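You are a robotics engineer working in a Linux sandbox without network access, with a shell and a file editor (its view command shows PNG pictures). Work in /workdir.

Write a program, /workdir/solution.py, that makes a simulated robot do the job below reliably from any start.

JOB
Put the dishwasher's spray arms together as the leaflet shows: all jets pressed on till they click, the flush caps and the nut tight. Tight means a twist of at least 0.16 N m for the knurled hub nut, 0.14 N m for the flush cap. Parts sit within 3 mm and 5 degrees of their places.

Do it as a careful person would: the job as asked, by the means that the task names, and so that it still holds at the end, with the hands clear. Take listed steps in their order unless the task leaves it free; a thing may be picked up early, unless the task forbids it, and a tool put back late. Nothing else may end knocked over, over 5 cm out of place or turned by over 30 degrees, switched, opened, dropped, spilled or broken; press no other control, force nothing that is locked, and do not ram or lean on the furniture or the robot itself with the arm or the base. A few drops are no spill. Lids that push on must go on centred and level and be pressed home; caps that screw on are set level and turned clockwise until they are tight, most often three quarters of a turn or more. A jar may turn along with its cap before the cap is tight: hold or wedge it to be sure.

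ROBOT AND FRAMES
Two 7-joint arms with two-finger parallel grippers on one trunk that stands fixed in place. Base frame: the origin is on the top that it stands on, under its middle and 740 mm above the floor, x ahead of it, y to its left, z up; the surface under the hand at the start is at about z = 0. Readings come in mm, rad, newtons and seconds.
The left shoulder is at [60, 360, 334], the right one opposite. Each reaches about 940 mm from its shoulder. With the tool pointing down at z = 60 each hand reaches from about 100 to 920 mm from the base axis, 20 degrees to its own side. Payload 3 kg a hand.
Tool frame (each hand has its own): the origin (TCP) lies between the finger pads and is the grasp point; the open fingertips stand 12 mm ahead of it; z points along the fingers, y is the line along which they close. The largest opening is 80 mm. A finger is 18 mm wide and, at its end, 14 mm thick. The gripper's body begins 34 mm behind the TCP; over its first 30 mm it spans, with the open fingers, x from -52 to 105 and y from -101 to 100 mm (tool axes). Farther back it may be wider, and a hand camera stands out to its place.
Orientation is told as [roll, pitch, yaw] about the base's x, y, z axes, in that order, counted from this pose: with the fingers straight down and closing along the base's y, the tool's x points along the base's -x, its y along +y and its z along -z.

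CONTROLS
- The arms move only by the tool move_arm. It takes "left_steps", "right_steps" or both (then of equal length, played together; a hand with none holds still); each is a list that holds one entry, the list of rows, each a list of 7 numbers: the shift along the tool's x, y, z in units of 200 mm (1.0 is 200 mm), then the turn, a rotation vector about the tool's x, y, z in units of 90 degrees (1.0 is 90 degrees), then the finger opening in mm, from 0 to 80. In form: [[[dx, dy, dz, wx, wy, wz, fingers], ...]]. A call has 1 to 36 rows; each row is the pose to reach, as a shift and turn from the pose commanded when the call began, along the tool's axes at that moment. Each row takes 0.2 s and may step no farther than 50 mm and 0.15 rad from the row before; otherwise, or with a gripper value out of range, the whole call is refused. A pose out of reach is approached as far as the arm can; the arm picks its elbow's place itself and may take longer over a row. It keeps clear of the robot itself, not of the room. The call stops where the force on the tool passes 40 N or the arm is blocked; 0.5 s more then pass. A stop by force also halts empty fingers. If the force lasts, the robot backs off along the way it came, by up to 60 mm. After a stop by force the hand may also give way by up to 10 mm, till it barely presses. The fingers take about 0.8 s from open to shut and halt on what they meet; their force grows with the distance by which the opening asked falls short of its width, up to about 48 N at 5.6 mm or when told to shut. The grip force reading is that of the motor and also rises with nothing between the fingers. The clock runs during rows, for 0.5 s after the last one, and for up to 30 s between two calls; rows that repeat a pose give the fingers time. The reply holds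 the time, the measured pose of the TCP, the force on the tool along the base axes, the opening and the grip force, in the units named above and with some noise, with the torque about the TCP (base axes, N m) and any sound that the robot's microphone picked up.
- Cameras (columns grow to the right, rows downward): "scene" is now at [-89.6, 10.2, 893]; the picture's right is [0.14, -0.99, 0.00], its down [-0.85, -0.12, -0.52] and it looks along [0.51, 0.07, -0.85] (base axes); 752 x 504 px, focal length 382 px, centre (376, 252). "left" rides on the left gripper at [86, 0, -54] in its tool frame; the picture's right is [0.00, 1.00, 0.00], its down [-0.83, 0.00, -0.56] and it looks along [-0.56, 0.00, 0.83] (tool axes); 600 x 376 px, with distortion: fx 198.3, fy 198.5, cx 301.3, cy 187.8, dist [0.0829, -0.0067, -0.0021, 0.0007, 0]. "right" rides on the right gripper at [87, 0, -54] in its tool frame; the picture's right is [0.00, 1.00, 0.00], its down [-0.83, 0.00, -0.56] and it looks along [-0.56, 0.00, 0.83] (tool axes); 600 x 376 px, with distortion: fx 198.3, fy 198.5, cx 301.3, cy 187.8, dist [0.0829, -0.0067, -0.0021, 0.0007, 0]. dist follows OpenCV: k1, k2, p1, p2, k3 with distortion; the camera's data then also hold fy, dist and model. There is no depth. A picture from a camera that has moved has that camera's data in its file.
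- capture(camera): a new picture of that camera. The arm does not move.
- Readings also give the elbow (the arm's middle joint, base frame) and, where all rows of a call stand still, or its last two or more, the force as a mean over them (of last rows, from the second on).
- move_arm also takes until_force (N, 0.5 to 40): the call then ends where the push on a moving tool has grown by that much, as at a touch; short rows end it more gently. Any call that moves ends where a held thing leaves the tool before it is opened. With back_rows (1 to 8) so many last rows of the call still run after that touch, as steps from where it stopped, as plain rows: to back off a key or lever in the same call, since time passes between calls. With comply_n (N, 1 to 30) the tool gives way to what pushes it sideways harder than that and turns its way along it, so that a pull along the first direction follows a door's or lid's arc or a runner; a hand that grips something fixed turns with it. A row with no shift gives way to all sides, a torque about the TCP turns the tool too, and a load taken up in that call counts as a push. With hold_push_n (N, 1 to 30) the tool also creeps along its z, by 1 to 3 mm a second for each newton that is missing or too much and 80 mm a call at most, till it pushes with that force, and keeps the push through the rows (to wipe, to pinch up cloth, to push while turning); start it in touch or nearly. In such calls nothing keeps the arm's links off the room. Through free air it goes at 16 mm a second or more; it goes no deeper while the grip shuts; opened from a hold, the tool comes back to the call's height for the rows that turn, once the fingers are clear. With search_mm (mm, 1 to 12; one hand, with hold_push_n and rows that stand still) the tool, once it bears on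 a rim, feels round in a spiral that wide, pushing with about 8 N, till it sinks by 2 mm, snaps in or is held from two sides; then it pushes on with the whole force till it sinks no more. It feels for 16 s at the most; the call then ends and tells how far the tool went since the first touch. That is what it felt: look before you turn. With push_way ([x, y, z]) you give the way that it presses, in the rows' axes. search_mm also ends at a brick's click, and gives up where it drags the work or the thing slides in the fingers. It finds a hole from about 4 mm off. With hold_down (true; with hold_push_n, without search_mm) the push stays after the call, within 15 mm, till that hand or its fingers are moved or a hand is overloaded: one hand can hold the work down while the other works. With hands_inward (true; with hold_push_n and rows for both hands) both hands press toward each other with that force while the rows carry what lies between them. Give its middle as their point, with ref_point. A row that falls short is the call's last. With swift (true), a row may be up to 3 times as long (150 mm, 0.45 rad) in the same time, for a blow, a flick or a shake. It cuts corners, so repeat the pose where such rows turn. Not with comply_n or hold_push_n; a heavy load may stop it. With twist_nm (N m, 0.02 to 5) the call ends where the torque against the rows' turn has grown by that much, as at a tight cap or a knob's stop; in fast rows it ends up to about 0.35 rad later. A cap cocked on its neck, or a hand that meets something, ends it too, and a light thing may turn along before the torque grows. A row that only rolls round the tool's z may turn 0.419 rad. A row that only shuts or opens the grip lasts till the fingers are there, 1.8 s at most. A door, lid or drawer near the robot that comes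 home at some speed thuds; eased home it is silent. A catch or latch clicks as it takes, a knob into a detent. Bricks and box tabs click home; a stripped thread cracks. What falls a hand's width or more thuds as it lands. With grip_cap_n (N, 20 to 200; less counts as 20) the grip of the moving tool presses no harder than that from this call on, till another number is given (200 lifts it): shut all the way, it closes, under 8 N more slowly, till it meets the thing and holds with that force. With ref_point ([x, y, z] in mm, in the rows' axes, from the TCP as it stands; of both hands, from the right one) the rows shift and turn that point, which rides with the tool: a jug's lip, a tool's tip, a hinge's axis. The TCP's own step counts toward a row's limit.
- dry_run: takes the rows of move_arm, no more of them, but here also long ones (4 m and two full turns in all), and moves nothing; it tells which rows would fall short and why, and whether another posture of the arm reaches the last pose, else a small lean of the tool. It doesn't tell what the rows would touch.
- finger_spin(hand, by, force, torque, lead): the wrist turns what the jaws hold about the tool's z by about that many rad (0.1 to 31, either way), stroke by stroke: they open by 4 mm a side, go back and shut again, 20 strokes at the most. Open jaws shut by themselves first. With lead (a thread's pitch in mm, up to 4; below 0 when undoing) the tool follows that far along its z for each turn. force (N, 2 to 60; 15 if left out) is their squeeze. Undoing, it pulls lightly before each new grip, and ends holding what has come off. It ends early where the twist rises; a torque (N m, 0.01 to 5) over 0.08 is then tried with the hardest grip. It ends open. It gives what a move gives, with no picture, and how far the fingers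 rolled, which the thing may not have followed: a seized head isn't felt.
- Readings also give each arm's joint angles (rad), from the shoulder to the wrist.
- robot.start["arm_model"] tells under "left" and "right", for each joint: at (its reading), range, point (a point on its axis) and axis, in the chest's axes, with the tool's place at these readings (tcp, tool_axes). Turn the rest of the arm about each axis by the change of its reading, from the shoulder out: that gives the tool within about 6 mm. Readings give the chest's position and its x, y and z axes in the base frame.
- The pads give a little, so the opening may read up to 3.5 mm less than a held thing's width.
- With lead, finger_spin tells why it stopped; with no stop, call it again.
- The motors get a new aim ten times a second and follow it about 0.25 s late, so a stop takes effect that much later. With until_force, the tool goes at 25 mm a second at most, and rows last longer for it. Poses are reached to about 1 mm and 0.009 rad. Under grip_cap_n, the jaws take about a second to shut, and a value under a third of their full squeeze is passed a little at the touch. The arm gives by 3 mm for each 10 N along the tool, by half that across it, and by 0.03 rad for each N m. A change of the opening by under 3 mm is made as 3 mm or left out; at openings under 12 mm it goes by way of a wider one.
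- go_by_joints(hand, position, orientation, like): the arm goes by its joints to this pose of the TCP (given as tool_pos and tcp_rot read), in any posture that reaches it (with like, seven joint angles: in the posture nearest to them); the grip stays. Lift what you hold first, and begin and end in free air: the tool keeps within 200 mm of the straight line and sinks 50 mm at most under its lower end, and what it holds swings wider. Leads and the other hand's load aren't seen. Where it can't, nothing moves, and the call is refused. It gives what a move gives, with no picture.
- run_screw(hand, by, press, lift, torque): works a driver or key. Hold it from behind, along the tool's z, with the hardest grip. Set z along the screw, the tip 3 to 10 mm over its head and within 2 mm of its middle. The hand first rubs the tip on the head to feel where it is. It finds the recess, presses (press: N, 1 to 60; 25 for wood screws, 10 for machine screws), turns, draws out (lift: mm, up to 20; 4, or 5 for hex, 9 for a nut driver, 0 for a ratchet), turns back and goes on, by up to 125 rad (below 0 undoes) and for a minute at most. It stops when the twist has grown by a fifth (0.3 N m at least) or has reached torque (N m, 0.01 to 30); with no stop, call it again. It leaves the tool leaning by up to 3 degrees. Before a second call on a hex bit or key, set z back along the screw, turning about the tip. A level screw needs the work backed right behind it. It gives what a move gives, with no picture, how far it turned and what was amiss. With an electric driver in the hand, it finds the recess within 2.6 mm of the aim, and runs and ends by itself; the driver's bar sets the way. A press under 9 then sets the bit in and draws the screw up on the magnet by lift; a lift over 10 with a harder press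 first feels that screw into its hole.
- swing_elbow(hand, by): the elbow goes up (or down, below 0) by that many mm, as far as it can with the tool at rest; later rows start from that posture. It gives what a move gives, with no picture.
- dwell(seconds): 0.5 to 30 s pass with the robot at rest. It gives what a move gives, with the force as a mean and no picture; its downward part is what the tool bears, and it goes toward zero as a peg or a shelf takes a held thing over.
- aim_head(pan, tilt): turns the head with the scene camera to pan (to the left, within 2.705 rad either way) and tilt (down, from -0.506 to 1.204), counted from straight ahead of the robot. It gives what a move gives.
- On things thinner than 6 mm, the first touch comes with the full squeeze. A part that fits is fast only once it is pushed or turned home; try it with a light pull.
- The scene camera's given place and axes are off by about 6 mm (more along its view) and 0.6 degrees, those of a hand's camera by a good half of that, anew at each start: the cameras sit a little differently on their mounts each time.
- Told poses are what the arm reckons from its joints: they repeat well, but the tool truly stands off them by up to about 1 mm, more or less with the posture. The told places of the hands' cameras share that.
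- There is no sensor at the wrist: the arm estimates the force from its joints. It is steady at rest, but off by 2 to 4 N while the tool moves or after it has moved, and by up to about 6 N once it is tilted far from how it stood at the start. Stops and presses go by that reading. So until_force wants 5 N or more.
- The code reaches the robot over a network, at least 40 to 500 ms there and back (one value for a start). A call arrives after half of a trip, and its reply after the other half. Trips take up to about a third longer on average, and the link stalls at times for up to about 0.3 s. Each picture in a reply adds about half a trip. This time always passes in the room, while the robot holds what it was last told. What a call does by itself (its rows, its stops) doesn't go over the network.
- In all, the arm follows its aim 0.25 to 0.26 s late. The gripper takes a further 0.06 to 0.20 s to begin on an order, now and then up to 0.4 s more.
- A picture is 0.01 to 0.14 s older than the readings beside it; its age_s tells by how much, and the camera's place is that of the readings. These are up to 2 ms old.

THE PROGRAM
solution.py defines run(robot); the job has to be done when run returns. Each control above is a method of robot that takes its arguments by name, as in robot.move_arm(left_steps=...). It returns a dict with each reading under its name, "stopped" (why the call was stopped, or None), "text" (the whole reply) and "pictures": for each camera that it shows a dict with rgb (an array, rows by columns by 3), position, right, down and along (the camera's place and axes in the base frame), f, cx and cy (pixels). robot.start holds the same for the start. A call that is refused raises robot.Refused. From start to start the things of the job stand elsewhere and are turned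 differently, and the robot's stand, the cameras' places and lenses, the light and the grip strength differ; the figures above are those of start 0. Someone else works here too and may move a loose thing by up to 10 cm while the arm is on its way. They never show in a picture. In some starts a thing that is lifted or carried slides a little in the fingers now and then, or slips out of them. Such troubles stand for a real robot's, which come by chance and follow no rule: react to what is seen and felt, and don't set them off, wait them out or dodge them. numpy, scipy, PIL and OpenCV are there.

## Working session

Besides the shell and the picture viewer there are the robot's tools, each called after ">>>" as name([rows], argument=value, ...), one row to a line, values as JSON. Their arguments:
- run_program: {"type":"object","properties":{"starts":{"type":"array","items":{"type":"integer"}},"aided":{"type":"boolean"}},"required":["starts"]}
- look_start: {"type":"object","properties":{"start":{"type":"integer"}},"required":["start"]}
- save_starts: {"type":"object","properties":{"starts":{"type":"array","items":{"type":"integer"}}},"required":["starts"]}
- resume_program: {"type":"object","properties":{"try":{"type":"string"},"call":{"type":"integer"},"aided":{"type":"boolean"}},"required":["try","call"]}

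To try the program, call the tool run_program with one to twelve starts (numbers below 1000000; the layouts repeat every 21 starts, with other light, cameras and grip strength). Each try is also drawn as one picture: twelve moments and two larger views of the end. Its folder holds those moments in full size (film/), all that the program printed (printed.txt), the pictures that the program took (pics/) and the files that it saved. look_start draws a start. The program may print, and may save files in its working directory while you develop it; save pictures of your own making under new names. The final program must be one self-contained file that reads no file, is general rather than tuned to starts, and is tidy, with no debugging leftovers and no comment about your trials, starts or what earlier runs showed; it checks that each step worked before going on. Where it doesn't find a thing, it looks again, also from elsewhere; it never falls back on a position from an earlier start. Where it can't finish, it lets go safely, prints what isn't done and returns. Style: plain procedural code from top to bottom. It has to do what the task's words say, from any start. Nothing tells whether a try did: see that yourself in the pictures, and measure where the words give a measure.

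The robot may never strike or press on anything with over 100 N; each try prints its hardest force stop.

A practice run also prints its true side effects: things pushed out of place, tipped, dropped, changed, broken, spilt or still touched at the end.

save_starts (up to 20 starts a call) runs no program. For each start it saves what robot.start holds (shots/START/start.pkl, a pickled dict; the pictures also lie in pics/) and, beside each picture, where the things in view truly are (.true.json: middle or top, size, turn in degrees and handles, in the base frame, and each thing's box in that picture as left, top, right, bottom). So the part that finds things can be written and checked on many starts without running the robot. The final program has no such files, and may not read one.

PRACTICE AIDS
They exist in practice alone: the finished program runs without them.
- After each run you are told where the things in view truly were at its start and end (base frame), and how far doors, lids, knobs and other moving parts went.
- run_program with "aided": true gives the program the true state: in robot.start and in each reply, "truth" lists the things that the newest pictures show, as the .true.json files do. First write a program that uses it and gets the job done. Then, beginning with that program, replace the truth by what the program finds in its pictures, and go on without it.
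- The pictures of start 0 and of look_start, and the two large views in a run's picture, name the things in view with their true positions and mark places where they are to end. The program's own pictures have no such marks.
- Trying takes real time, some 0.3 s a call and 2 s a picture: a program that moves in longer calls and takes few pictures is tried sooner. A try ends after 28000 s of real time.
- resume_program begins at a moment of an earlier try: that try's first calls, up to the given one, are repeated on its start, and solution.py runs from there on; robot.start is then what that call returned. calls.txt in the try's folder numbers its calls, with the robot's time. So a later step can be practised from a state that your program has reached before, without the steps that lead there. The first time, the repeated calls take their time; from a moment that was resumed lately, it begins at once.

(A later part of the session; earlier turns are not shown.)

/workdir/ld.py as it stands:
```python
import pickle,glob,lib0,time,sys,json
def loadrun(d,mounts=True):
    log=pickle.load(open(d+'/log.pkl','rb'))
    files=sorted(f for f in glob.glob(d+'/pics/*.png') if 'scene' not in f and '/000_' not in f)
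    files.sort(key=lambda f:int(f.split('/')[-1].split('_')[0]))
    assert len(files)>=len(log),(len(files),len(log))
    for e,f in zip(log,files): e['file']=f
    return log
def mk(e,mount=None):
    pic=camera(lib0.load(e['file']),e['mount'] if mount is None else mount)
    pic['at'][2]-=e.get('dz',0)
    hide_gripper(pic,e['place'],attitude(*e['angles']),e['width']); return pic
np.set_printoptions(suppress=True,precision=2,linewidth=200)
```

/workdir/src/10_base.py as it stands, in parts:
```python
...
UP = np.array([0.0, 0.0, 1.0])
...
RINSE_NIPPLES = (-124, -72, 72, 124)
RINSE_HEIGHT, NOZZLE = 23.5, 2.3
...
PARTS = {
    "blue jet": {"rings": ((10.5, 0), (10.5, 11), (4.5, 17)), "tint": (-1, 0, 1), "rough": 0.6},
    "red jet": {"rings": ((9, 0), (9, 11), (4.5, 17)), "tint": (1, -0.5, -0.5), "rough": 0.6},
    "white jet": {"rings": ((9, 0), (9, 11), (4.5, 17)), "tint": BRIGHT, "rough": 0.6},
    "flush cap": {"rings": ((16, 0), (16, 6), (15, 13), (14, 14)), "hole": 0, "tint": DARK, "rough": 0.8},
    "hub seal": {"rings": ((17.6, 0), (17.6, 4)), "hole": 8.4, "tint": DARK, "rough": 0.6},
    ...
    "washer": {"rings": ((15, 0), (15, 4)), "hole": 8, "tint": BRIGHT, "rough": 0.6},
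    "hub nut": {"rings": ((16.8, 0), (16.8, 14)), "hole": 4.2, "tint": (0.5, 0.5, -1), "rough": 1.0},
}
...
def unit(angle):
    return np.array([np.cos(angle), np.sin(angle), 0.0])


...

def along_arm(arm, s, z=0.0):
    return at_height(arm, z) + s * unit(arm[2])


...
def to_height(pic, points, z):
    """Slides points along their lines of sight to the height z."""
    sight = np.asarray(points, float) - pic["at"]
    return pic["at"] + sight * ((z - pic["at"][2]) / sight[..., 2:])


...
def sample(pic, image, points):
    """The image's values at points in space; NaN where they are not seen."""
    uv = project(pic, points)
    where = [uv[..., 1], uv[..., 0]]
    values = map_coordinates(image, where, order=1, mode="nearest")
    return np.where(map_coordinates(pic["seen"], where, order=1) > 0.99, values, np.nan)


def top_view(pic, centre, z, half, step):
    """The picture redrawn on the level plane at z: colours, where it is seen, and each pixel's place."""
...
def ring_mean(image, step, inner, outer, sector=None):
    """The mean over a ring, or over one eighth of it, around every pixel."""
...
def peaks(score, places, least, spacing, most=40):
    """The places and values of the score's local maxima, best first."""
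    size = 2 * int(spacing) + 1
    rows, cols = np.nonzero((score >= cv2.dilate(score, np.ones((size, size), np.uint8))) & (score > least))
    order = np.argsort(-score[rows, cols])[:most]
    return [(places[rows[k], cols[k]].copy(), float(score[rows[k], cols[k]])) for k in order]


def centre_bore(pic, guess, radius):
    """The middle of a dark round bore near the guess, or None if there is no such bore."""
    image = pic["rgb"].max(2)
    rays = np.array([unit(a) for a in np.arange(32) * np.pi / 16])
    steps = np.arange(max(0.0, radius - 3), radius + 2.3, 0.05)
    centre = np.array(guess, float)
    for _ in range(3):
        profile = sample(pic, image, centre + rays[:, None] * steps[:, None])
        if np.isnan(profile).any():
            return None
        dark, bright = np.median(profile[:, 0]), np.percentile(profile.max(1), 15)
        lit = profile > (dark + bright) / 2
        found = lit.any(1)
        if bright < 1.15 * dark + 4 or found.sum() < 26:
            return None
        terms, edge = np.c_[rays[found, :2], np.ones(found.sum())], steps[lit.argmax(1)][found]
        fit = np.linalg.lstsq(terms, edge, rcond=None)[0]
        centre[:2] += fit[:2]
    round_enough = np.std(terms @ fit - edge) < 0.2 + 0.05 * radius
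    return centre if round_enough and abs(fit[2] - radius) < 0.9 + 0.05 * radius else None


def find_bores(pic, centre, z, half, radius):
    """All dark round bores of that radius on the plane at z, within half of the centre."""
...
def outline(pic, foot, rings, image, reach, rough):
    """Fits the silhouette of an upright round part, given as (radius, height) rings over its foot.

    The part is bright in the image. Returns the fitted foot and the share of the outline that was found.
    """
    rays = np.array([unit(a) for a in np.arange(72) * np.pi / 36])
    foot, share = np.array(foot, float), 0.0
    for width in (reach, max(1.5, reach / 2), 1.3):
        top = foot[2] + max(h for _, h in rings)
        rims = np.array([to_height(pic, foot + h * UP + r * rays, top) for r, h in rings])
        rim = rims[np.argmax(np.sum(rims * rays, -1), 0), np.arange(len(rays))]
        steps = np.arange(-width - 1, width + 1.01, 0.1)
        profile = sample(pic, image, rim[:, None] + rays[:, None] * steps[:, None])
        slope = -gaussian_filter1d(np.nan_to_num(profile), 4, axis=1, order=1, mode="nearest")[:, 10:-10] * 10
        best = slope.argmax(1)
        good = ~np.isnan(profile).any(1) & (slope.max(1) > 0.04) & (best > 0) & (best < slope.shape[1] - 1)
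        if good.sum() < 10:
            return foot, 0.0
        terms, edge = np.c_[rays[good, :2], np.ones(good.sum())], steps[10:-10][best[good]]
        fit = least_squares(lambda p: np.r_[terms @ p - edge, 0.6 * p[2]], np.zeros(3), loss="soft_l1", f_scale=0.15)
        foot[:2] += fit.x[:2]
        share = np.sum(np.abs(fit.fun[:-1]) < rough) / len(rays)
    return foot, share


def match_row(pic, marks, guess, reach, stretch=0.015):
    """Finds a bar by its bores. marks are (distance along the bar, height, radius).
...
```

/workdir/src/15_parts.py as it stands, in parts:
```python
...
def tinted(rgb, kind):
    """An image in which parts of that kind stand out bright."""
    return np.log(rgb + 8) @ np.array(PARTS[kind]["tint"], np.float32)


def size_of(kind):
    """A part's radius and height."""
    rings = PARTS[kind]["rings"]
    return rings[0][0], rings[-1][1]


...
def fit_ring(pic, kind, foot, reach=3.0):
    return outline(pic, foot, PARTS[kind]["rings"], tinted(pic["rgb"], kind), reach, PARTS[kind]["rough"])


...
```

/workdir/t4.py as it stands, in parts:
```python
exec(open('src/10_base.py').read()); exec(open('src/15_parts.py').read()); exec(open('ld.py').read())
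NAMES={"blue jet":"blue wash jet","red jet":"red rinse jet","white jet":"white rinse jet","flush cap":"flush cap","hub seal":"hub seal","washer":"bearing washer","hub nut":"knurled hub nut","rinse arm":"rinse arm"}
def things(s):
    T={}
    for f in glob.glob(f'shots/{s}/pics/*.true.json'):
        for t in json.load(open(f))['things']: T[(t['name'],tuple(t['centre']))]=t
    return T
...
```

View /workdir/v/a.png

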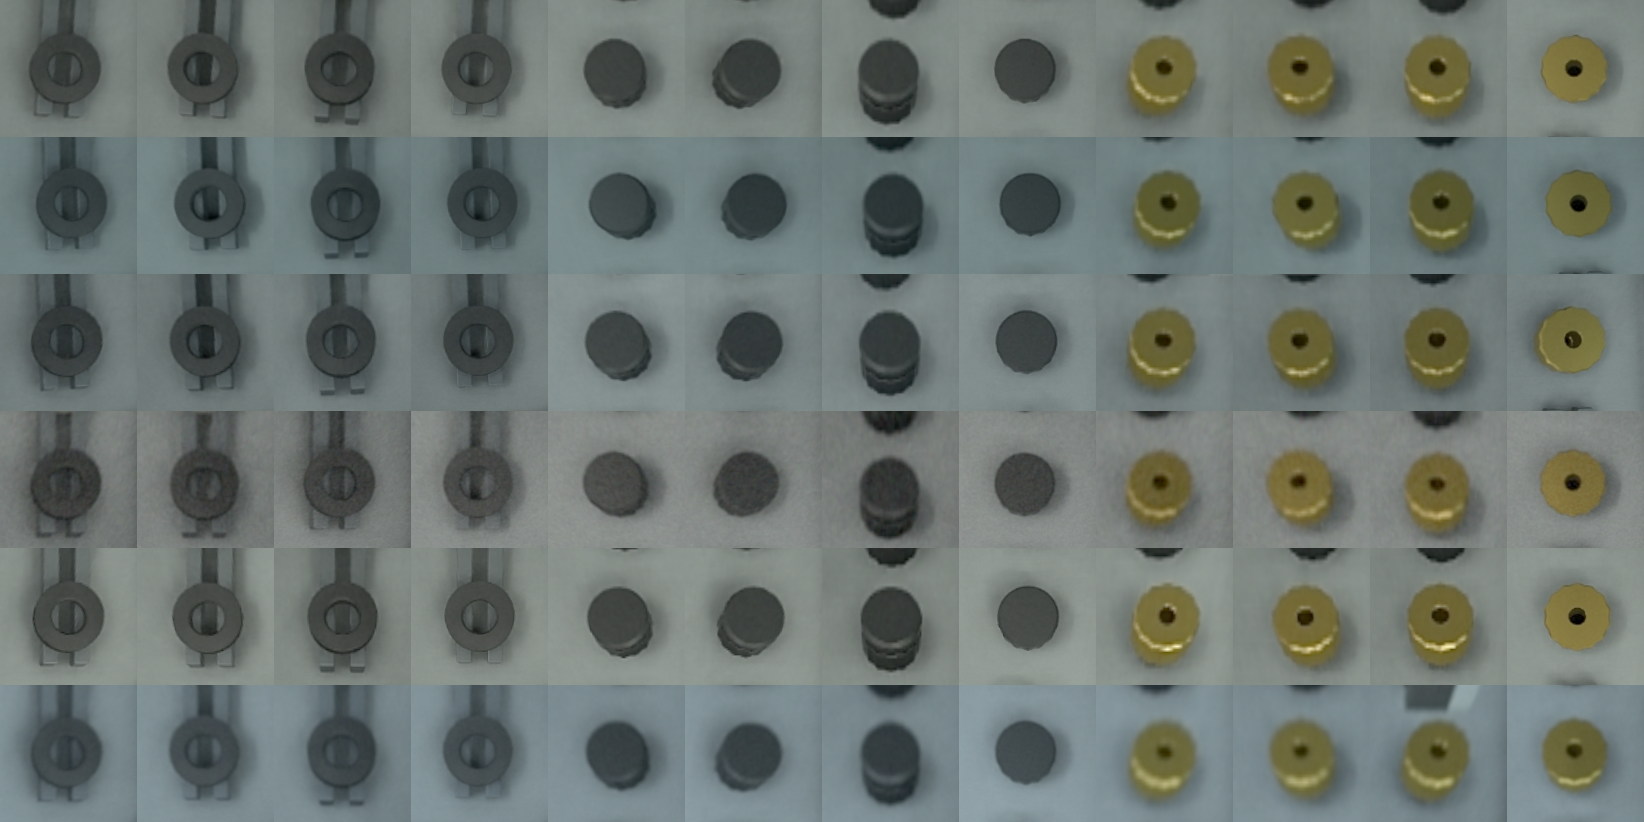

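```bash
cd /workdir; cat > t6.py <<'E'
exec(open('t4.py').read().split("if __name__")[0])
data={}
for s in (3,8,12,15,16,19):
    log=loadrun(f'runs/012_start{s}'); T=list(things(s).values())
    for nm in ('hub seal','flush cap','knurled hub nut','bearing washer'):
        for t in [t for t in T if t['name']==nm]:
            c=np.array([*t['centre'][:2],t['foot_top_z'][0]])
            for e in log:
                if e['tag']!='cal' and e['hand']=='right' and -90<c[0]-e['place'][0]<100 and abs(c[1]-e['place'][1])<120: data.setdefault(nm,[]).append((mk(e),c))
for r1 in (16.4,16.8,17.2):
  for r0,h0 in ((16.8,0),(15,6),(14,6),(13,6),(14,8),(12,6),(13,8),(11,6)):
    rings=((r0,0),(r1,h0),(r1,14)); R=[]
    for pic,c in data['knurled hub nut'][::2]:
        f,sh=outline(pic,c,rings,tinted(pic['rgb'],'hub nut'),3,0.8); b=centre_bore(pic,f+14*UP,4.2)
        R.append((sh,*(f-c)[:2],*((b-f)[:2] if b is not None else (np.nan,np.nan))))
    R=np.array(R); print(r1,r0,h0,np.percentile(R[:,0],[0,10,50]),R[:,1:3].mean(0),R[:,1:3].std(0),'bore',np.mean(~np.isnan(R[:,3])).round(2),np.nanmean(R[:,3:],0),np.nanstd(R[:,3:],0))
for nm,kind in (('hub seal','hub seal'),('flush cap','flush cap'),('bearing washer','washer')):
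    R=[]
    for pic,c in data[nm]:
        f,sh=fit_ring(pic,kind,c); r,h=size_of(kind)
        rgb,seen,pl=top_view(pic,f,f[2]+h,r+8,1.5); im=tinted(rgb,kind); d=np.hypot(*(pl-f)[...,:2].transpose(2,0,1))
        sm=cv2.blur(im,(2,2))
        ring=np.median(im[(d>9.5)&(d<12.5)])
        R.append((ring-np.median(im[(d>r+2)&(d<r+6)]),ring-np.percentile(sm[d<7.5],12),np.std(im[(d>9.5)&(d<12.5)]),sh))
    print(nm,len(R)); print(np.percentile(R,[0,5,50,95,100],axis=0))
E
python3 t6.py
```

```text
16.4 16.8 0 [0.   0.14 0.52] [ 0.52 -0.21] [0.79 1.08] bore 0.84 [-0.23  0.22] [1.05 0.68]
16.4 15 6 [0.18 0.32 0.66] [ 0.55 -0.03] [1.29 1.04] bore 0.81 [0.03 0.05] [0.48 0.26]
16.4 14 6 [0.24 0.42 0.79] [0.35 0.02] [1.09 1.06] bore 0.88 [-0.05  0.07] [0.62 0.19]
16.4 13 6 [0.22 0.49 0.92] [0.18 0.07] [1.09 1.06] bore 0.88 [0.11 0.03] [0.24 0.18]
16.4 14 8 [0.26 0.43 0.79] [0.31 0.03] [1.18 1.05] bore 0.84 [0.08 0.04] [0.66 0.28]
16.4 12 6 [0.26 0.55 0.94] [-0.02  0.12] [1.13 1.09] bore 0.88 [ 0.3  -0.01] [0.26 0.22]
16.4 13 8 [0.33 0.5  0.94] [0.06 0.12] [1.19 1.08] bore 0.88 [ 0.25 -0.01] [0.3  0.22]
16.4 11 6 [0.33 0.59 0.92] [-0.09  0.12] [1.14 1.1 ] bore 0.88 [ 0.35 -0.  ] [0.31 0.23]
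16.8 16.8 0 [0.   0.   0.43] [ 0.47 -0.07] [0.72 0.95] bore 0.84 [-0.2  0.1] [0.99 0.51]
16.8 15 6 [0.   0.24 0.53] [0.46 0.03] [1.01 1.  ] bore 0.81 [0.02 0.03] [0.64 0.36]
16.8 14 6 [0.   0.27 0.59] [0.31 0.02] [0.97 1.01] bore 0.88 [-0.04  0.09] [0.58 0.26]
16.8 13 6 [0.   0.28 0.8 ] [0.08 0.11] [1.05 1.06] bore 0.88 [0.19 0.01] [0.26 0.22]
16.8 14 8 [0.21 0.29 0.68] [0.25 0.08] [1.11 1.05] bore 0.81 [ 0.21 -0.01] [0.61 0.32]
16.8 12 6 [0.   0.32 0.89] [-0.07  0.13] [1.1  1.07] bore 0.88 [ 0.33 -0.01] [0.28 0.25]
16.8 13 8 [0.15 0.42 0.89] [-0.05  0.16] [1.08 1.09] bore 0.88 [ 0.33 -0.03] [0.35 0.25]
16.8 11 6 [0.   0.33 0.9 ] [-0.12  0.14] [1.12 1.08] bore 0.88 [ 0.36 -0.01] [0.31 0.25]
17.2 16.8 0 [0.   0.   0.23] [ 0.47 -0.04] [0.73 0.94] bore 0.88 [-0.27  0.13] [1.   0.47]
17.2 15 6 [0.   0.   0.29] [0.42 0.05] [0.78 0.9 ] bore 0.84 [-0.06  0.04] [0.63 0.41]
17.2 14 6 [0.   0.   0.33] [0.25 0.04] [0.89 1.01] bore 0.88 [-0.01  0.08] [0.45 0.24]
17.2 13 6 [0.   0.01 0.47] [0.03 0.11] [0.99 1.05] bore 0.88 [0.22 0.02] [0.29 0.27]
17.2 14 8 [0.   0.18 0.43] [0.19 0.1 ] [0.99 1.04] bore 0.88 [0.07 0.02] [0.69 0.31]
17.2 12 6 [0.   0.01 0.54] [-0.07  0.14] [1.05 1.07] bore 0.88 [ 0.31 -0.01] [0.3  0.26]
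17.2 13 8 [0.   0.24 0.53] [-0.1   0.17] [1.02 1.09] bore 0.88 [ 0.36 -0.03] [0.39 0.31]
17.2 11 6 [0.   0.01 0.54] [-0.09  0.14] [1.05 1.07] bore 0.88 [ 0.33 -0.01] [0.32 0.26]
hub seal 36
[[0.45 0.06 0.05 0.82]
 [0.48 0.08 0.05 0.86]
 [0.6  0.17 0.07 0.92]
 [0.67 0.27 0.09 0.97]
 [0.68 0.28 0.1  0.99]]
flush cap 90
[[ 0.81 -0.01  0.03  0.43]
 [ 0.85  0.    0.03  0.53]
 [ 0.99  0.02  0.05  0.99]
 [ 1.09  0.06  0.17  1.  ]
 [ 1.12  0.08  0.44  1.  ]]
bearing washer 54
[[0.62 1.49 0.02 0.57]
 [0.67 1.53 0.03 0.69]
 [0.85 1.65 0.05 0.97]
 [0.94 1.96 0.08 1.  ]
 [0.98 2.04 0.08 1.  ]]
```

```bash
cd /workdir; python3 - <<'E'
s=open('src/10_base.py').read()
s=s.replace('"rings": ((16.8, 0), (16.8, 14)), "hole": 4.2, "tint": (0.5, 0.5, -1), "rough": 1.0','"rings": ((13, 0), (16.2, 6.5), (16.2, 14)), "hole": 4.2, "tint": (0.5, 0.5, -1), "rough": 0.9')
s=s.replace('"tint": (1, -0.5, -0.5)','"tint": (1, -1, 0)')
s=s.replace('''def along_arm(''','''def circle(radius, count):
    return radius * np.array([unit(2 * np.pi * k / count) for k in range(count)])


def along_arm(''')
s=s.replace('np.array([unit(a) for a in np.arange(32) * np.pi / 16])','circle(1, 32)').replace('np.array([unit(a) for a in np.arange(72) * np.pi / 36])','circle(1, 72)')
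open('src/10_base.py','w').write(s)
E
cat > src/15_parts.py <<'E'


# ---------------------------------------------------------------- finding parts

def tinted(rgb, kind):
    """An image in which parts of that kind stand out bright."""
    return np.log(rgb + 8) @ np.array(PARTS[kind]["tint"], np.float32)


def size_of(kind):
    """A part's radius and height."""
    return np.max(PARTS[kind]["rings"], axis=0)


def colours(pic, points):
    """The smoothed colours at those of the points that are seen."""
    smooth = cv2.blur(pic["rgb"], (3, 3))
    found = np.array([sample(pic, smooth[..., k], points) for k in range(3)]).T
    return found[~np.isnan(found[:, 0])]


def greyish(colour):
    return np.ptp(np.log(np.median(colour, 0) + 8)) < 0.35


def jet_kind(pic, nozzle):
    """Which jet has its nozzle there, by the colour of the cone around it; None if it is no jet."""
    cone = colours(pic, nozzle - 2 * UP + circle(6.3, 16))
    if len(cone) < 8:
        return None
    for kind in ("blue jet", "red jet"):
        if np.median(tinted(cone, kind)) > 0.45:
            return kind
    even = np.percentile(cone.mean(1), 10) > 0.55 * cone.mean(1).max()
    return "white jet" if even and greyish(cone) and np.median(cone) > 0.6 * np.median(pic["rgb"][:200]) else None


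def has_face_of(pic, kind, top):
    """Whether the round face there has that kind's colour, and a hole only if that kind has one."""
    zones = [colours(pic, top + points) for points in
             (circle(11, 24), circle(size_of(kind)[0] + 4, 24), np.r_[circle(2.5, 12), circle(6, 24)])]
    if min(map(len, zones)) < 10:
        return False
    face, around, middle = (tinted(zone, kind) for zone in zones)
    contrast = np.median(face) - np.median(around)
    pierced = np.median(face) - np.percentile(middle, 8) > 0.1 * contrast
    return contrast > 0.25 and pierced == (PARTS[kind]["hole"] > 0) and greyish(zones[0]) != (kind == "hub nut")


def fit_ring(pic, kind, foot, reach=4.0):
    return outline(pic, foot, PARTS[kind]["rings"], tinted(pic["rgb"], kind), reach, PARTS[kind]["rough"])


def sight(pic, kind, centre, half):
    """The upright parts of a kind within half of the centre, taken to stand at its height, as (x, y, z, heading)."""
    radius, height = size_of(kind)
    if kind == "rinse arm":
        marks = [(s, centre[2] + RINSE_HEIGHT, 2.8) for s in RINSE_NIPPLES] + [(0, centre[2] + height, 8.0)]
        found = match_row(pic, marks, np.r_[centre[:2], 0.0], np.max(half), 0.04)
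        return [np.insert(found[0], 2, centre[2])] if found else []
    if "jet" in kind:
        nozzles = find_bores(pic, centre, centre[2] + height, half, NOZZLE)
        return [np.r_[nozzle - height * UP, 0.0] for nozzle in nozzles if jet_kind(pic, nozzle) == kind]
    rgb, seen, places = top_view(pic, centre, centre[2] + height, np.add(half, radius + 8), 1.5)
    image = tinted(rgb, kind)
    face = [ring_mean(image, 1.5, PARTS[kind]["hole"] + 1.5, radius - 3, k) for k in range(8)]
    around = [ring_mean(image, 1.5, radius + 2, radius + 6, k) for k in range(8)]
    score = (np.min(face, 0) - np.median(around, 0)) * seen
    fits = [fit_ring(pic, kind, top - height * UP, 6.0) for top, _ in peaks(score, places, 0.1, radius / 1.5, 6)]
    return [np.r_[foot, 0.0] for foot, share in fits if share > 0.4 and has_face_of(pic, kind, foot + height * UP)]
E
time python3 t4.py "red jet" "flush cap" "hub seal" washer "hub nut" "rinse arm"
cat > t7.py <<'E'
exec(open('t4.py').read().split("if __name__")[0])
for s in (3,8,12,15,16,19):
    log=loadrun(f'runs/012_start{s}'); T=list(things(s).values()); t=[t for t in T if t['name']=='rinse arm'][0]
    for e in log:
        if e['tag']!='cal' and e['hand']=='right' and abs(e['place'][1]-t['centre'][1])<70:
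            pic=mk(e); c=np.r_[t['centre'][:2],0.]
            marks=[(s_,27.5,2.8) for s_ in RINSE_NIPPLES]+[(0,20,8.)]
            m=match_row(pic,marks,c,20,0.04)
            print(s,(e['place']-c).round(),m and (m[0]-c,[(k[0],(b-along_arm(m[0],k[0]))[:2].round(1).tolist()) for k,b in m[1]]))
E
python3 t7.py
```

```text
red jet hit 16 err [-0.27  0.46] [1.03 0.66] t 0.14
   miss 0 []
   false 11 [(3, '/083_left', [600.0, 420.0]), (3, '/085_left', [599.0, 419.0]), (8, '/083_left', [583.0, 162.0]), (8, '/085_left', [582.0, 164.0]), (15, '/092_left', [376.0, 321.0]), (15, '/095_left', [376.0, 321.0]), (15, '/097_left', [376.0, 320.0]), (16, '/083_left', [574.0, 175.0]), (16, '/085_left', [575.0, 177.0]), (19, '/085_left', [554.0, 176.0]), (19, '/088_left', [554.0, 179.0])]
flush cap hit 23 err [0.97 0.23] [0.82 1.13] t 0.07
   miss 2 [(8, '029_right', [-36.0, 58.0]), (15, '029_right', [-44.0, 53.0])]
   false 5 [(8, '027_right', [339.0, -419.0]), (12, '033_right', [492.0, -93.0]), (15, '027_right', [327.0, -357.0]), (15, '029_right', [499.0, -367.0]), (15, '034_right', [553.0, -353.0])]
hub seal hit 9 err [0.5  0.37] [0.76 1.21] t 0.06
   miss 3 [(8, '027_right', [-56.0, 55.0]), (12, '026_right', [-31.0, 47.0]), (15, '027_right', [-65.0, 53.0])]
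   false 8 [(3, '/094_left', [508.0, 344.0]), (8, '022_right', [442.0, -251.0]), (12, '033_right', [535.0, -258.0]), (15, '022_right', [437.0, -192.0]), (15, '027_right', [321.0, -359.0]), (15, '/097_left', [480.0, 227.0]), (16, '022_right', [474.0, -194.0]), (19, '022_right', [417.0, -285.0])]
washer hit 12 err [0.97 0.21] [0.89 1.39] t 0.06
   miss 0 []
   false 0 []
hub nut hit 26 err [0.25 0.2 ] [0.92 1.44] t 0.04
   miss 3 [(19, '024_right', [77.0, -64.0]), (19, '027_right', [75.0, 37.0]), (19, '032_right', [-73.0, -65.0])]
   false 0 []
rinse arm hit 22 err [0.68 0.71] [0.8  1.31] t 0.4
   miss 4 [(3, '026_right', [73.0, 109.0]), (3, '028_right', [-78.0, 109.0]), (19, '027_right', [75.0, 114.0]), (19, '029_right', [-75.0, 113.0])]
   false 0 []
3 [-78. -11. 131.] (array([ 1.47,  1.31, -0.06]), [(-124, [-0.7, -0.0]), (-72, [-0.5, -0.0]), (72, [1.0, -0.1]), (124, [1.2, -0.2]), (0, [-1.0, 0.4])])
3 [ 72. -10. 130.] (array([ 0.94,  1.86, -0.06]), [(72, [0.1, -0.1]), (124, [0.5, 0.0]), (0, [-0.5, 0.1])])
3 [-116.  -11.   94.] (array([ 1.7 ,  1.38, -0.06]), [(-124, [-0.7, 0.0]), (-72, [-0.3, -0.1]), (72, [1.3, -0.2]), (0, [-0.4, 0.3])])
3 [ 1. 59. 93.] None
3 [ 0.  1. 96.] (array([ 0.65,  1.53, -0.06]), [(-72, [-0.3, -0.0]), (72, [0.3, -0.0]), (124, [0.9, -0.1]), (0, [-0.8, 0.1])])
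3 [-63. -13.  94.] (array([ 1.01,  1.27, -0.06]), [(-124, [-0.4, -0.0]), (-72, [-0.2, -0.1]), (72, [0.7, -0.0]), (124, [0.6, -0.2]), (0, [-0.7, 0.4])])
3 [ -3. -17.  95.] (array([ 0.73,  1.38, -0.06]), [(-72, [-0.3, -0.1]), (72, [0.2, -0.1]), (124, [0.9, -0.1]), (0, [-0.8, 0.2])])
3 [ 57. -19.  95.] (array([ 0.81,  1.78, -0.06]), [(72, [0.2, -0.2]), (124, [0.5, 0.1]), (0, [-0.7, 0.1])])
3 [114. -23.  94.] None
8 [-58.  68. 130.] (array([ 1.41, -1.31,  0.04]), [(-124, [0.1, 0.1]), (-72, [0.2, -0.1]), (0, [-0.3, 0.0])])
8 [-58. -32. 130.] (array([ 1.41, -1.63,  0.04]), [(-124, [0.1, 0.1]), (-72, [0.1, -0.1]), (0, [-0.3, 0.0])])
8 [ 92. -32. 130.] None
8 [ 94.  67. 130.] None
8 [-110.  -21.   94.] (array([ 1.49, -1.23,  0.04]), [(-124, [-0.3, -0.1]), (-72, [-0.0, -0.1]), (72, [0.9, -0.1]), (0, [-0.6, 0.3])])
8 [-0. 61. 94.] None
8 [-0. -1. 95.] (array([ 1.49, -1.53,  0.04]), [(-72, [-0.2, -0.0]), (72, [0.2, -0.0]), (124, [0.6, 0.0]), (0, [-0.6, 0.0])])
8 [-55. -18.  95.] (array([ 1.55, -1.24,  0.03]), [(-124, [-0.3, -0.1]), (-72, [-0.1, -0.1]), (72, [0.5, -0.1]), (124, [0.4, -0.1]), (0, [-0.6, 0.4])])
8 [  3. -16.  95.] (array([ 1.39, -1.37,  0.04]), [(-72, [-0.2, -0.1]), (72, [0.2, -0.2]), (124, [0.6, 0.1]), (0, [-0.6, 0.2])])
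8 [ 63. -15.  94.] (array([ 1.53, -1.06,  0.03]), [(72, [0.1, -0.1]), (124, [0.3, 0.1]), (0, [-0.4, 0.0])])
8 [122. -13.  95.] None
12 [-79. -28. 130.] (array([1.1 , 1.2 , 0.05]), [(-124, [0.0, 0.1]), (-72, [0.2, -0.1]), (0, [-0.3, 0.0])])
12 [ 70. -27. 130.] (array([1.28, 0.87, 0.05]), [(72, [0.1, -0.0]), (124, [0.3, 0.0]), (0, [-0.4, 0.0])])
12 [-108.  -22.   95.] (array([1.88, 0.86, 0.05]), [(-124, [-0.3, -0.1]), (-72, [-0.1, -0.1]), (72, [0.8, 0.2]), (124, [0.2, -0.2]), (0, [-0.6, 0.2])])
12 [ 1. 60. 94.] None
12 [-0. -1. 96.] (array([1.36, 0.7 , 0.05]), [(-72, [-0.3, -0.1]), (72, [0.3, 0.0]), (124, [0.7, -0.0]), (0, [-0.7, 0.1])])
12 [-54. -19.  95.] (array([1.46, 0.79, 0.05]), [(-124, [-0.1, -0.1]), (-72, [-0.1, -0.1]), (72, [0.7, -0.1]), (0, [-0.5, 0.3])])
12 [  4. -16.  95.] (array([1.49, 0.81, 0.05]), [(-72, [-0.3, -0.2]), (72, [0.3, 0.1]), (124, [0.7, -0.1]), (0, [-0.7, 0.2])])
12 [ 64. -14.  95.] (array([1.94, 1.54, 0.05]), [(72, [0.1, -0.2]), (124, [0.5, 0.1]), (0, [-0.5, 0.0])])
12 [123. -12.  95.] None
15 [-50. -28. 130.] (array([-1.07,  2.03,  0.  ]), [(-124, [0.4, 0.0]), (-72, [0.2, -0.1]), (0, [-0.6, 0.0])])
15 [102. -28. 130.] (array([-0.95,  2.42, -0.  ]), [(72, [0.0, -0.1]), (124, [-0.1, 0.1]), (0, [0.0, 0.0])])
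15 [-112.  -17.   95.] (array([-2.54,  0.19, -0.  ]), [(-124, [1.2, -0.1]), (-72, [0.8, -0.1]), (72, [-1.2, -0.2]), (0, [-0.8, 0.4])])
15 [-1. 61. 95.] None
15 [-0. -1. 95.] (array([-1.37,  0.68, -0.  ]), [(-72, [0.6, 0.0]), (72, [-0.1, -0.1]), (124, [-0.1, 0.1]), (0, [-0.4, 0.0])])
15 [-58. -17.  95.] (array([-2.41,  0.54, -0.  ]), [(-124, [1.3, -0.1]), (-72, [1.0, -0.1]), (124, [-2.0, -0.1]), (0, [-0.4, 0.3])])
15 [  0. -17.  94.] (array([-2.38,  0.63, -0.  ]), [(-72, [1.1, -0.1]), (72, [-0.2, -0.0]), (124, [-0.9, -0.0]), (0, [0.0, 0.2])])
15 [ 60. -17.  95.] (array([-2.05,  1.11, -0.01]), [(72, [0.1, -0.2]), (124, [-0.5, 0.1]), (0, [0.4, 0.1])])
15 [117. -17.  94.] None
16 [-81. -20. 131.] (array([ 0.51, -1.34, -0.01]), [(-124, [0.2, -0.1]), (-72, [0.3, 0.0]), (72, [-0.0, -0.0]), (124, [0.0, -0.0]), (0, [-0.5, 0.1])])
16 [ 68. -20. 130.] (array([ 0.58, -0.97, -0.01]), [(72, [0.0, 0.0]), (124, [0.1, -0.0]), (0, [-0.2, -0.0])])
16 [-110.  -17.   95.] (array([ 0.59, -0.93, -0.01]), [(-124, [0.2, -0.1]), (-72, [0.4, 0.0]), (72, [-0.0, -0.1]), (124, [-0.3, -0.1]), (0, [-0.3, 0.3])])
16 [ 0. 59. 95.] None
16 [ 0.  2. 95.] (array([ 0.74, -1.08, -0.01]), [(-72, [0.0, 0.0]), (72, [0.2, 0.0]), (124, [0.3, 0.0]), (0, [-0.5, -0.0])])
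16 [-58. -17.  95.] (array([ 0.68, -0.73, -0.01]), [(-124, [0.2, -0.1]), (-72, [0.2, -0.0]), (72, [0.5, 0.0]), (124, [-0.5, -0.1]), (0, [-0.4, 0.2])])
16 [ -0. -16.  94.] (array([ 1.52, -0.42, -0.01]), [(-72, [-0.5, -0.0]), (72, [0.4, 0.1]), (124, [0.7, -0.1]), (0, [-0.7, -0.0])])
16 [ 60. -17.  94.] (array([ 1.34, -0.76, -0.01]), [(72, [0.2, -0.1]), (124, [0.2, 0.0]), (0, [-0.4, 0.0])])
16 [118. -20.  96.] None
19 [-82. -13. 130.] (array([ 1.36, -0.09, -0.01]), [(-124, [-0.0, -0.1]), (-72, [0.2, -0.0]), (72, [0.9, -0.2]), (0, [-1.0, 0.3])])
19 [ 68. -12. 130.] (array([ 1.4 ,  1.08, -0.01]), [(72, [0.2, -0.1]), (124, [0.4, 0.1]), (0, [-0.6, 0.1])])
19 [-111.  -19.   94.] (array([ 1.88, -0.01, -0.01]), [(-124, [-0.2, -0.1]), (-72, [0.0, -0.1]), (72, [1.1, -0.2]), (0, [-0.9, 0.4])])
19 [ 0. 60. 95.] None
19 [ 0. -1. 95.] (array([ 1.67,  0.62, -0.01]), [(-72, [-0.4, -0.0]), (72, [0.5, -0.1]), (124, [0.7, 0.0]), (0, [-0.8, 0.1])])
19 [-58. -17.  95.] (array([ 1.5 ,  0.27, -0.01]), [(-124, [-0.1, -0.1]), (-72, [0.2, -0.0]), (72, [0.7, -0.2]), (0, [-0.8, 0.3])])
19 [  0. -17.  95.] (array([ 1.61,  0.67, -0.01]), [(-72, [-0.1, -0.1]), (72, [0.5, -0.1]), (124, [0.2, 0.0]), (0, [-0.7, 0.2])])
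19 [ 60. -16.  95.] (array([ 1.9 ,  1.4 , -0.01]), [(72, [0.3, -0.0]), (124, [0.4, 0.0]), (0, [-0.7, 0.0])])
19 [119. -16.  95.] None
real	1m6.110s
user	1m5.034s
sys	0m1.639s
```

```bash
cd /workdir; python3 - <<'E'
s=open('src/10_base.py').read()
s=s.replace('''        share = np.sum(np.abs(fit.fun[:-1]) < rough) / len(rays)
    return foot, share''','''        share, swell = np.sum(np.abs(fit.fun[:-1]) < rough) / len(rays), swell + fit.x[2]
    return foot, share, swell''')
s=s.replace('foot, share = np.array(foot, float), 0.0','foot, share, swell = np.array(foot, float), 0.0, 0.0')
s=s.replace('foot + h * UP + r * rays','foot + h * UP + (r + swell) * rays').replace('return foot, 0.0\n','return foot, 0.0, swell\n')
s=s.replace('Returns the fitted foot and the share of the outline that was found.','Returns the fitted foot, the share of the outline that was\n    found, and by how much its radius is greater than given.')
open('src/10_base.py','w').write(s)
E
cat > t8.py <<'E'
exec(open('t4.py').read().split("if __name__")[0])
for kind,on in (('hub nut','hub nut'),('flush cap','flush cap'),('hub seal','hub seal'),('washer','washer'),('flush cap','hub seal'),('hub seal','flush cap')):
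  print(kind,'on',on)
  for s in (3,8,12,15,16,19):
    log=loadrun(f'runs/012_start{s}'); T=list(things(s).values()); R=[]
    for t in [t for t in T if t['name']==NAMES[on]]:
        c=np.array([*t['centre'][:2],t['foot_top_z'][0]])
        for e in log:
            if e['tag']=='sweep' and e['hand']=='right' and -90<c[0]-e['place'][0]<100 and abs(c[1]-e['place'][1])<120:
                pic=mk(e); h=size_of(kind)[1]
                f,sh,sw=fit_ring(pic,kind,to_height(pic,c+size_of(on)[1]*UP,4+h)-h*UP,6); R.append((sh,sw))
    R=np.array(R); print('  ',s,R[:,0],R[:,1])
E
python3 t8.py
```

```text
hub nut on hub nut
   3 [0.89 0.83 1.   1.  ] [-0.96 -0.79  0.14 -0.07]
   8 [0.94 0.94 0.74] [-1.02 -0.71 -0.13]
   12 [0.72 0.71 1.   0.99] [-0.87 -0.84  0.09 -0.02]
   15 [0.79 0.83] [-1.19 -0.85]
   16 [0.82 0.67 0.99 0.99] [-0.77 -2.99  0.11 -0.03]
   19 [0.72 0.76 1.   1.  ] [-1.97 -1.63 -0.1  -0.27]
flush cap on flush cap
   3 [1. 1. 1. 1.] [-0.26 -0.4  -0.51 -0.5 ]
   8 [0.97 0.99 1.   0.97] [-0.2  -0.26 -0.49 -0.59]
   12 [0.99 1.   1.   1.  ] [-0.25 -0.31 -0.5  -0.53]
   15 [1.   0.99 0.97 0.97] [-0.45 -0.47 -0.9  -0.98]
   16 [1. 1. 1. 1.] [-0.27 -0.24 -0.4  -0.52]
   19 [1.   1.   0.99 0.96] [-0.69 -0.8  -1.19 -1.19]
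hub seal on hub seal
   3 [0.97 0.9 ] [0.73 0.75]
   8 [0.9  0.86] [0.71 0.75]
   12 [0.92 0.93] [0.74 0.74]
   15 [0.86 0.82] [0.58 0.64]
   16 [0.92 0.92] [0.7  0.74]
   19 [0.92 0.88] [0.59 0.56]
washer on washer
   3 [0.96 0.82] [0.79 0.75]
   8 [0.96 0.89] [0.73 0.81]
   12 [0.93 0.86] [0.79 0.68]
   15 [0.97 0.92] [0.8  0.73]
   16 [0.94 0.93] [0.73 0.68]
   19 [1.   0.93] [0.94 1.  ]
flush cap on hub seal
   3 [0.72 0.83] [0.76 1.14]
   8 [0.83 0.83] [1.02 1.17]
   12 [0.71 0.81] [0.62 1.07]
   15 [0.81 0.79] [1.04 1.09]
   16 [0.72 0.74] [0.61 1.06]
   19 [0.68 0.81] [0.32 0.89]
hub seal on flush cap
   3 [0.6  0.5  0.39 0.68] [-0.52  0.01  0.42 -1.39]
   8 [0.64 0.62 0.39 0.44] [-0.45 -0.65  0.25  0.13]
   12 [0.58 0.62 0.35 0.24] [-0.24 -0.26  0.47  0.15]
   15 [0.71 0.72 0.49 0.4 ] [-0.92 -0.96 -0.37 -0.62]
   16 [0.51 0.53 0.57 0.38] [-0.16 -0.11 -0.88  0.13]
   19 [0.6  0.62 0.4  0.39] [-0.75 -0.65 -0.16  0.06]
```

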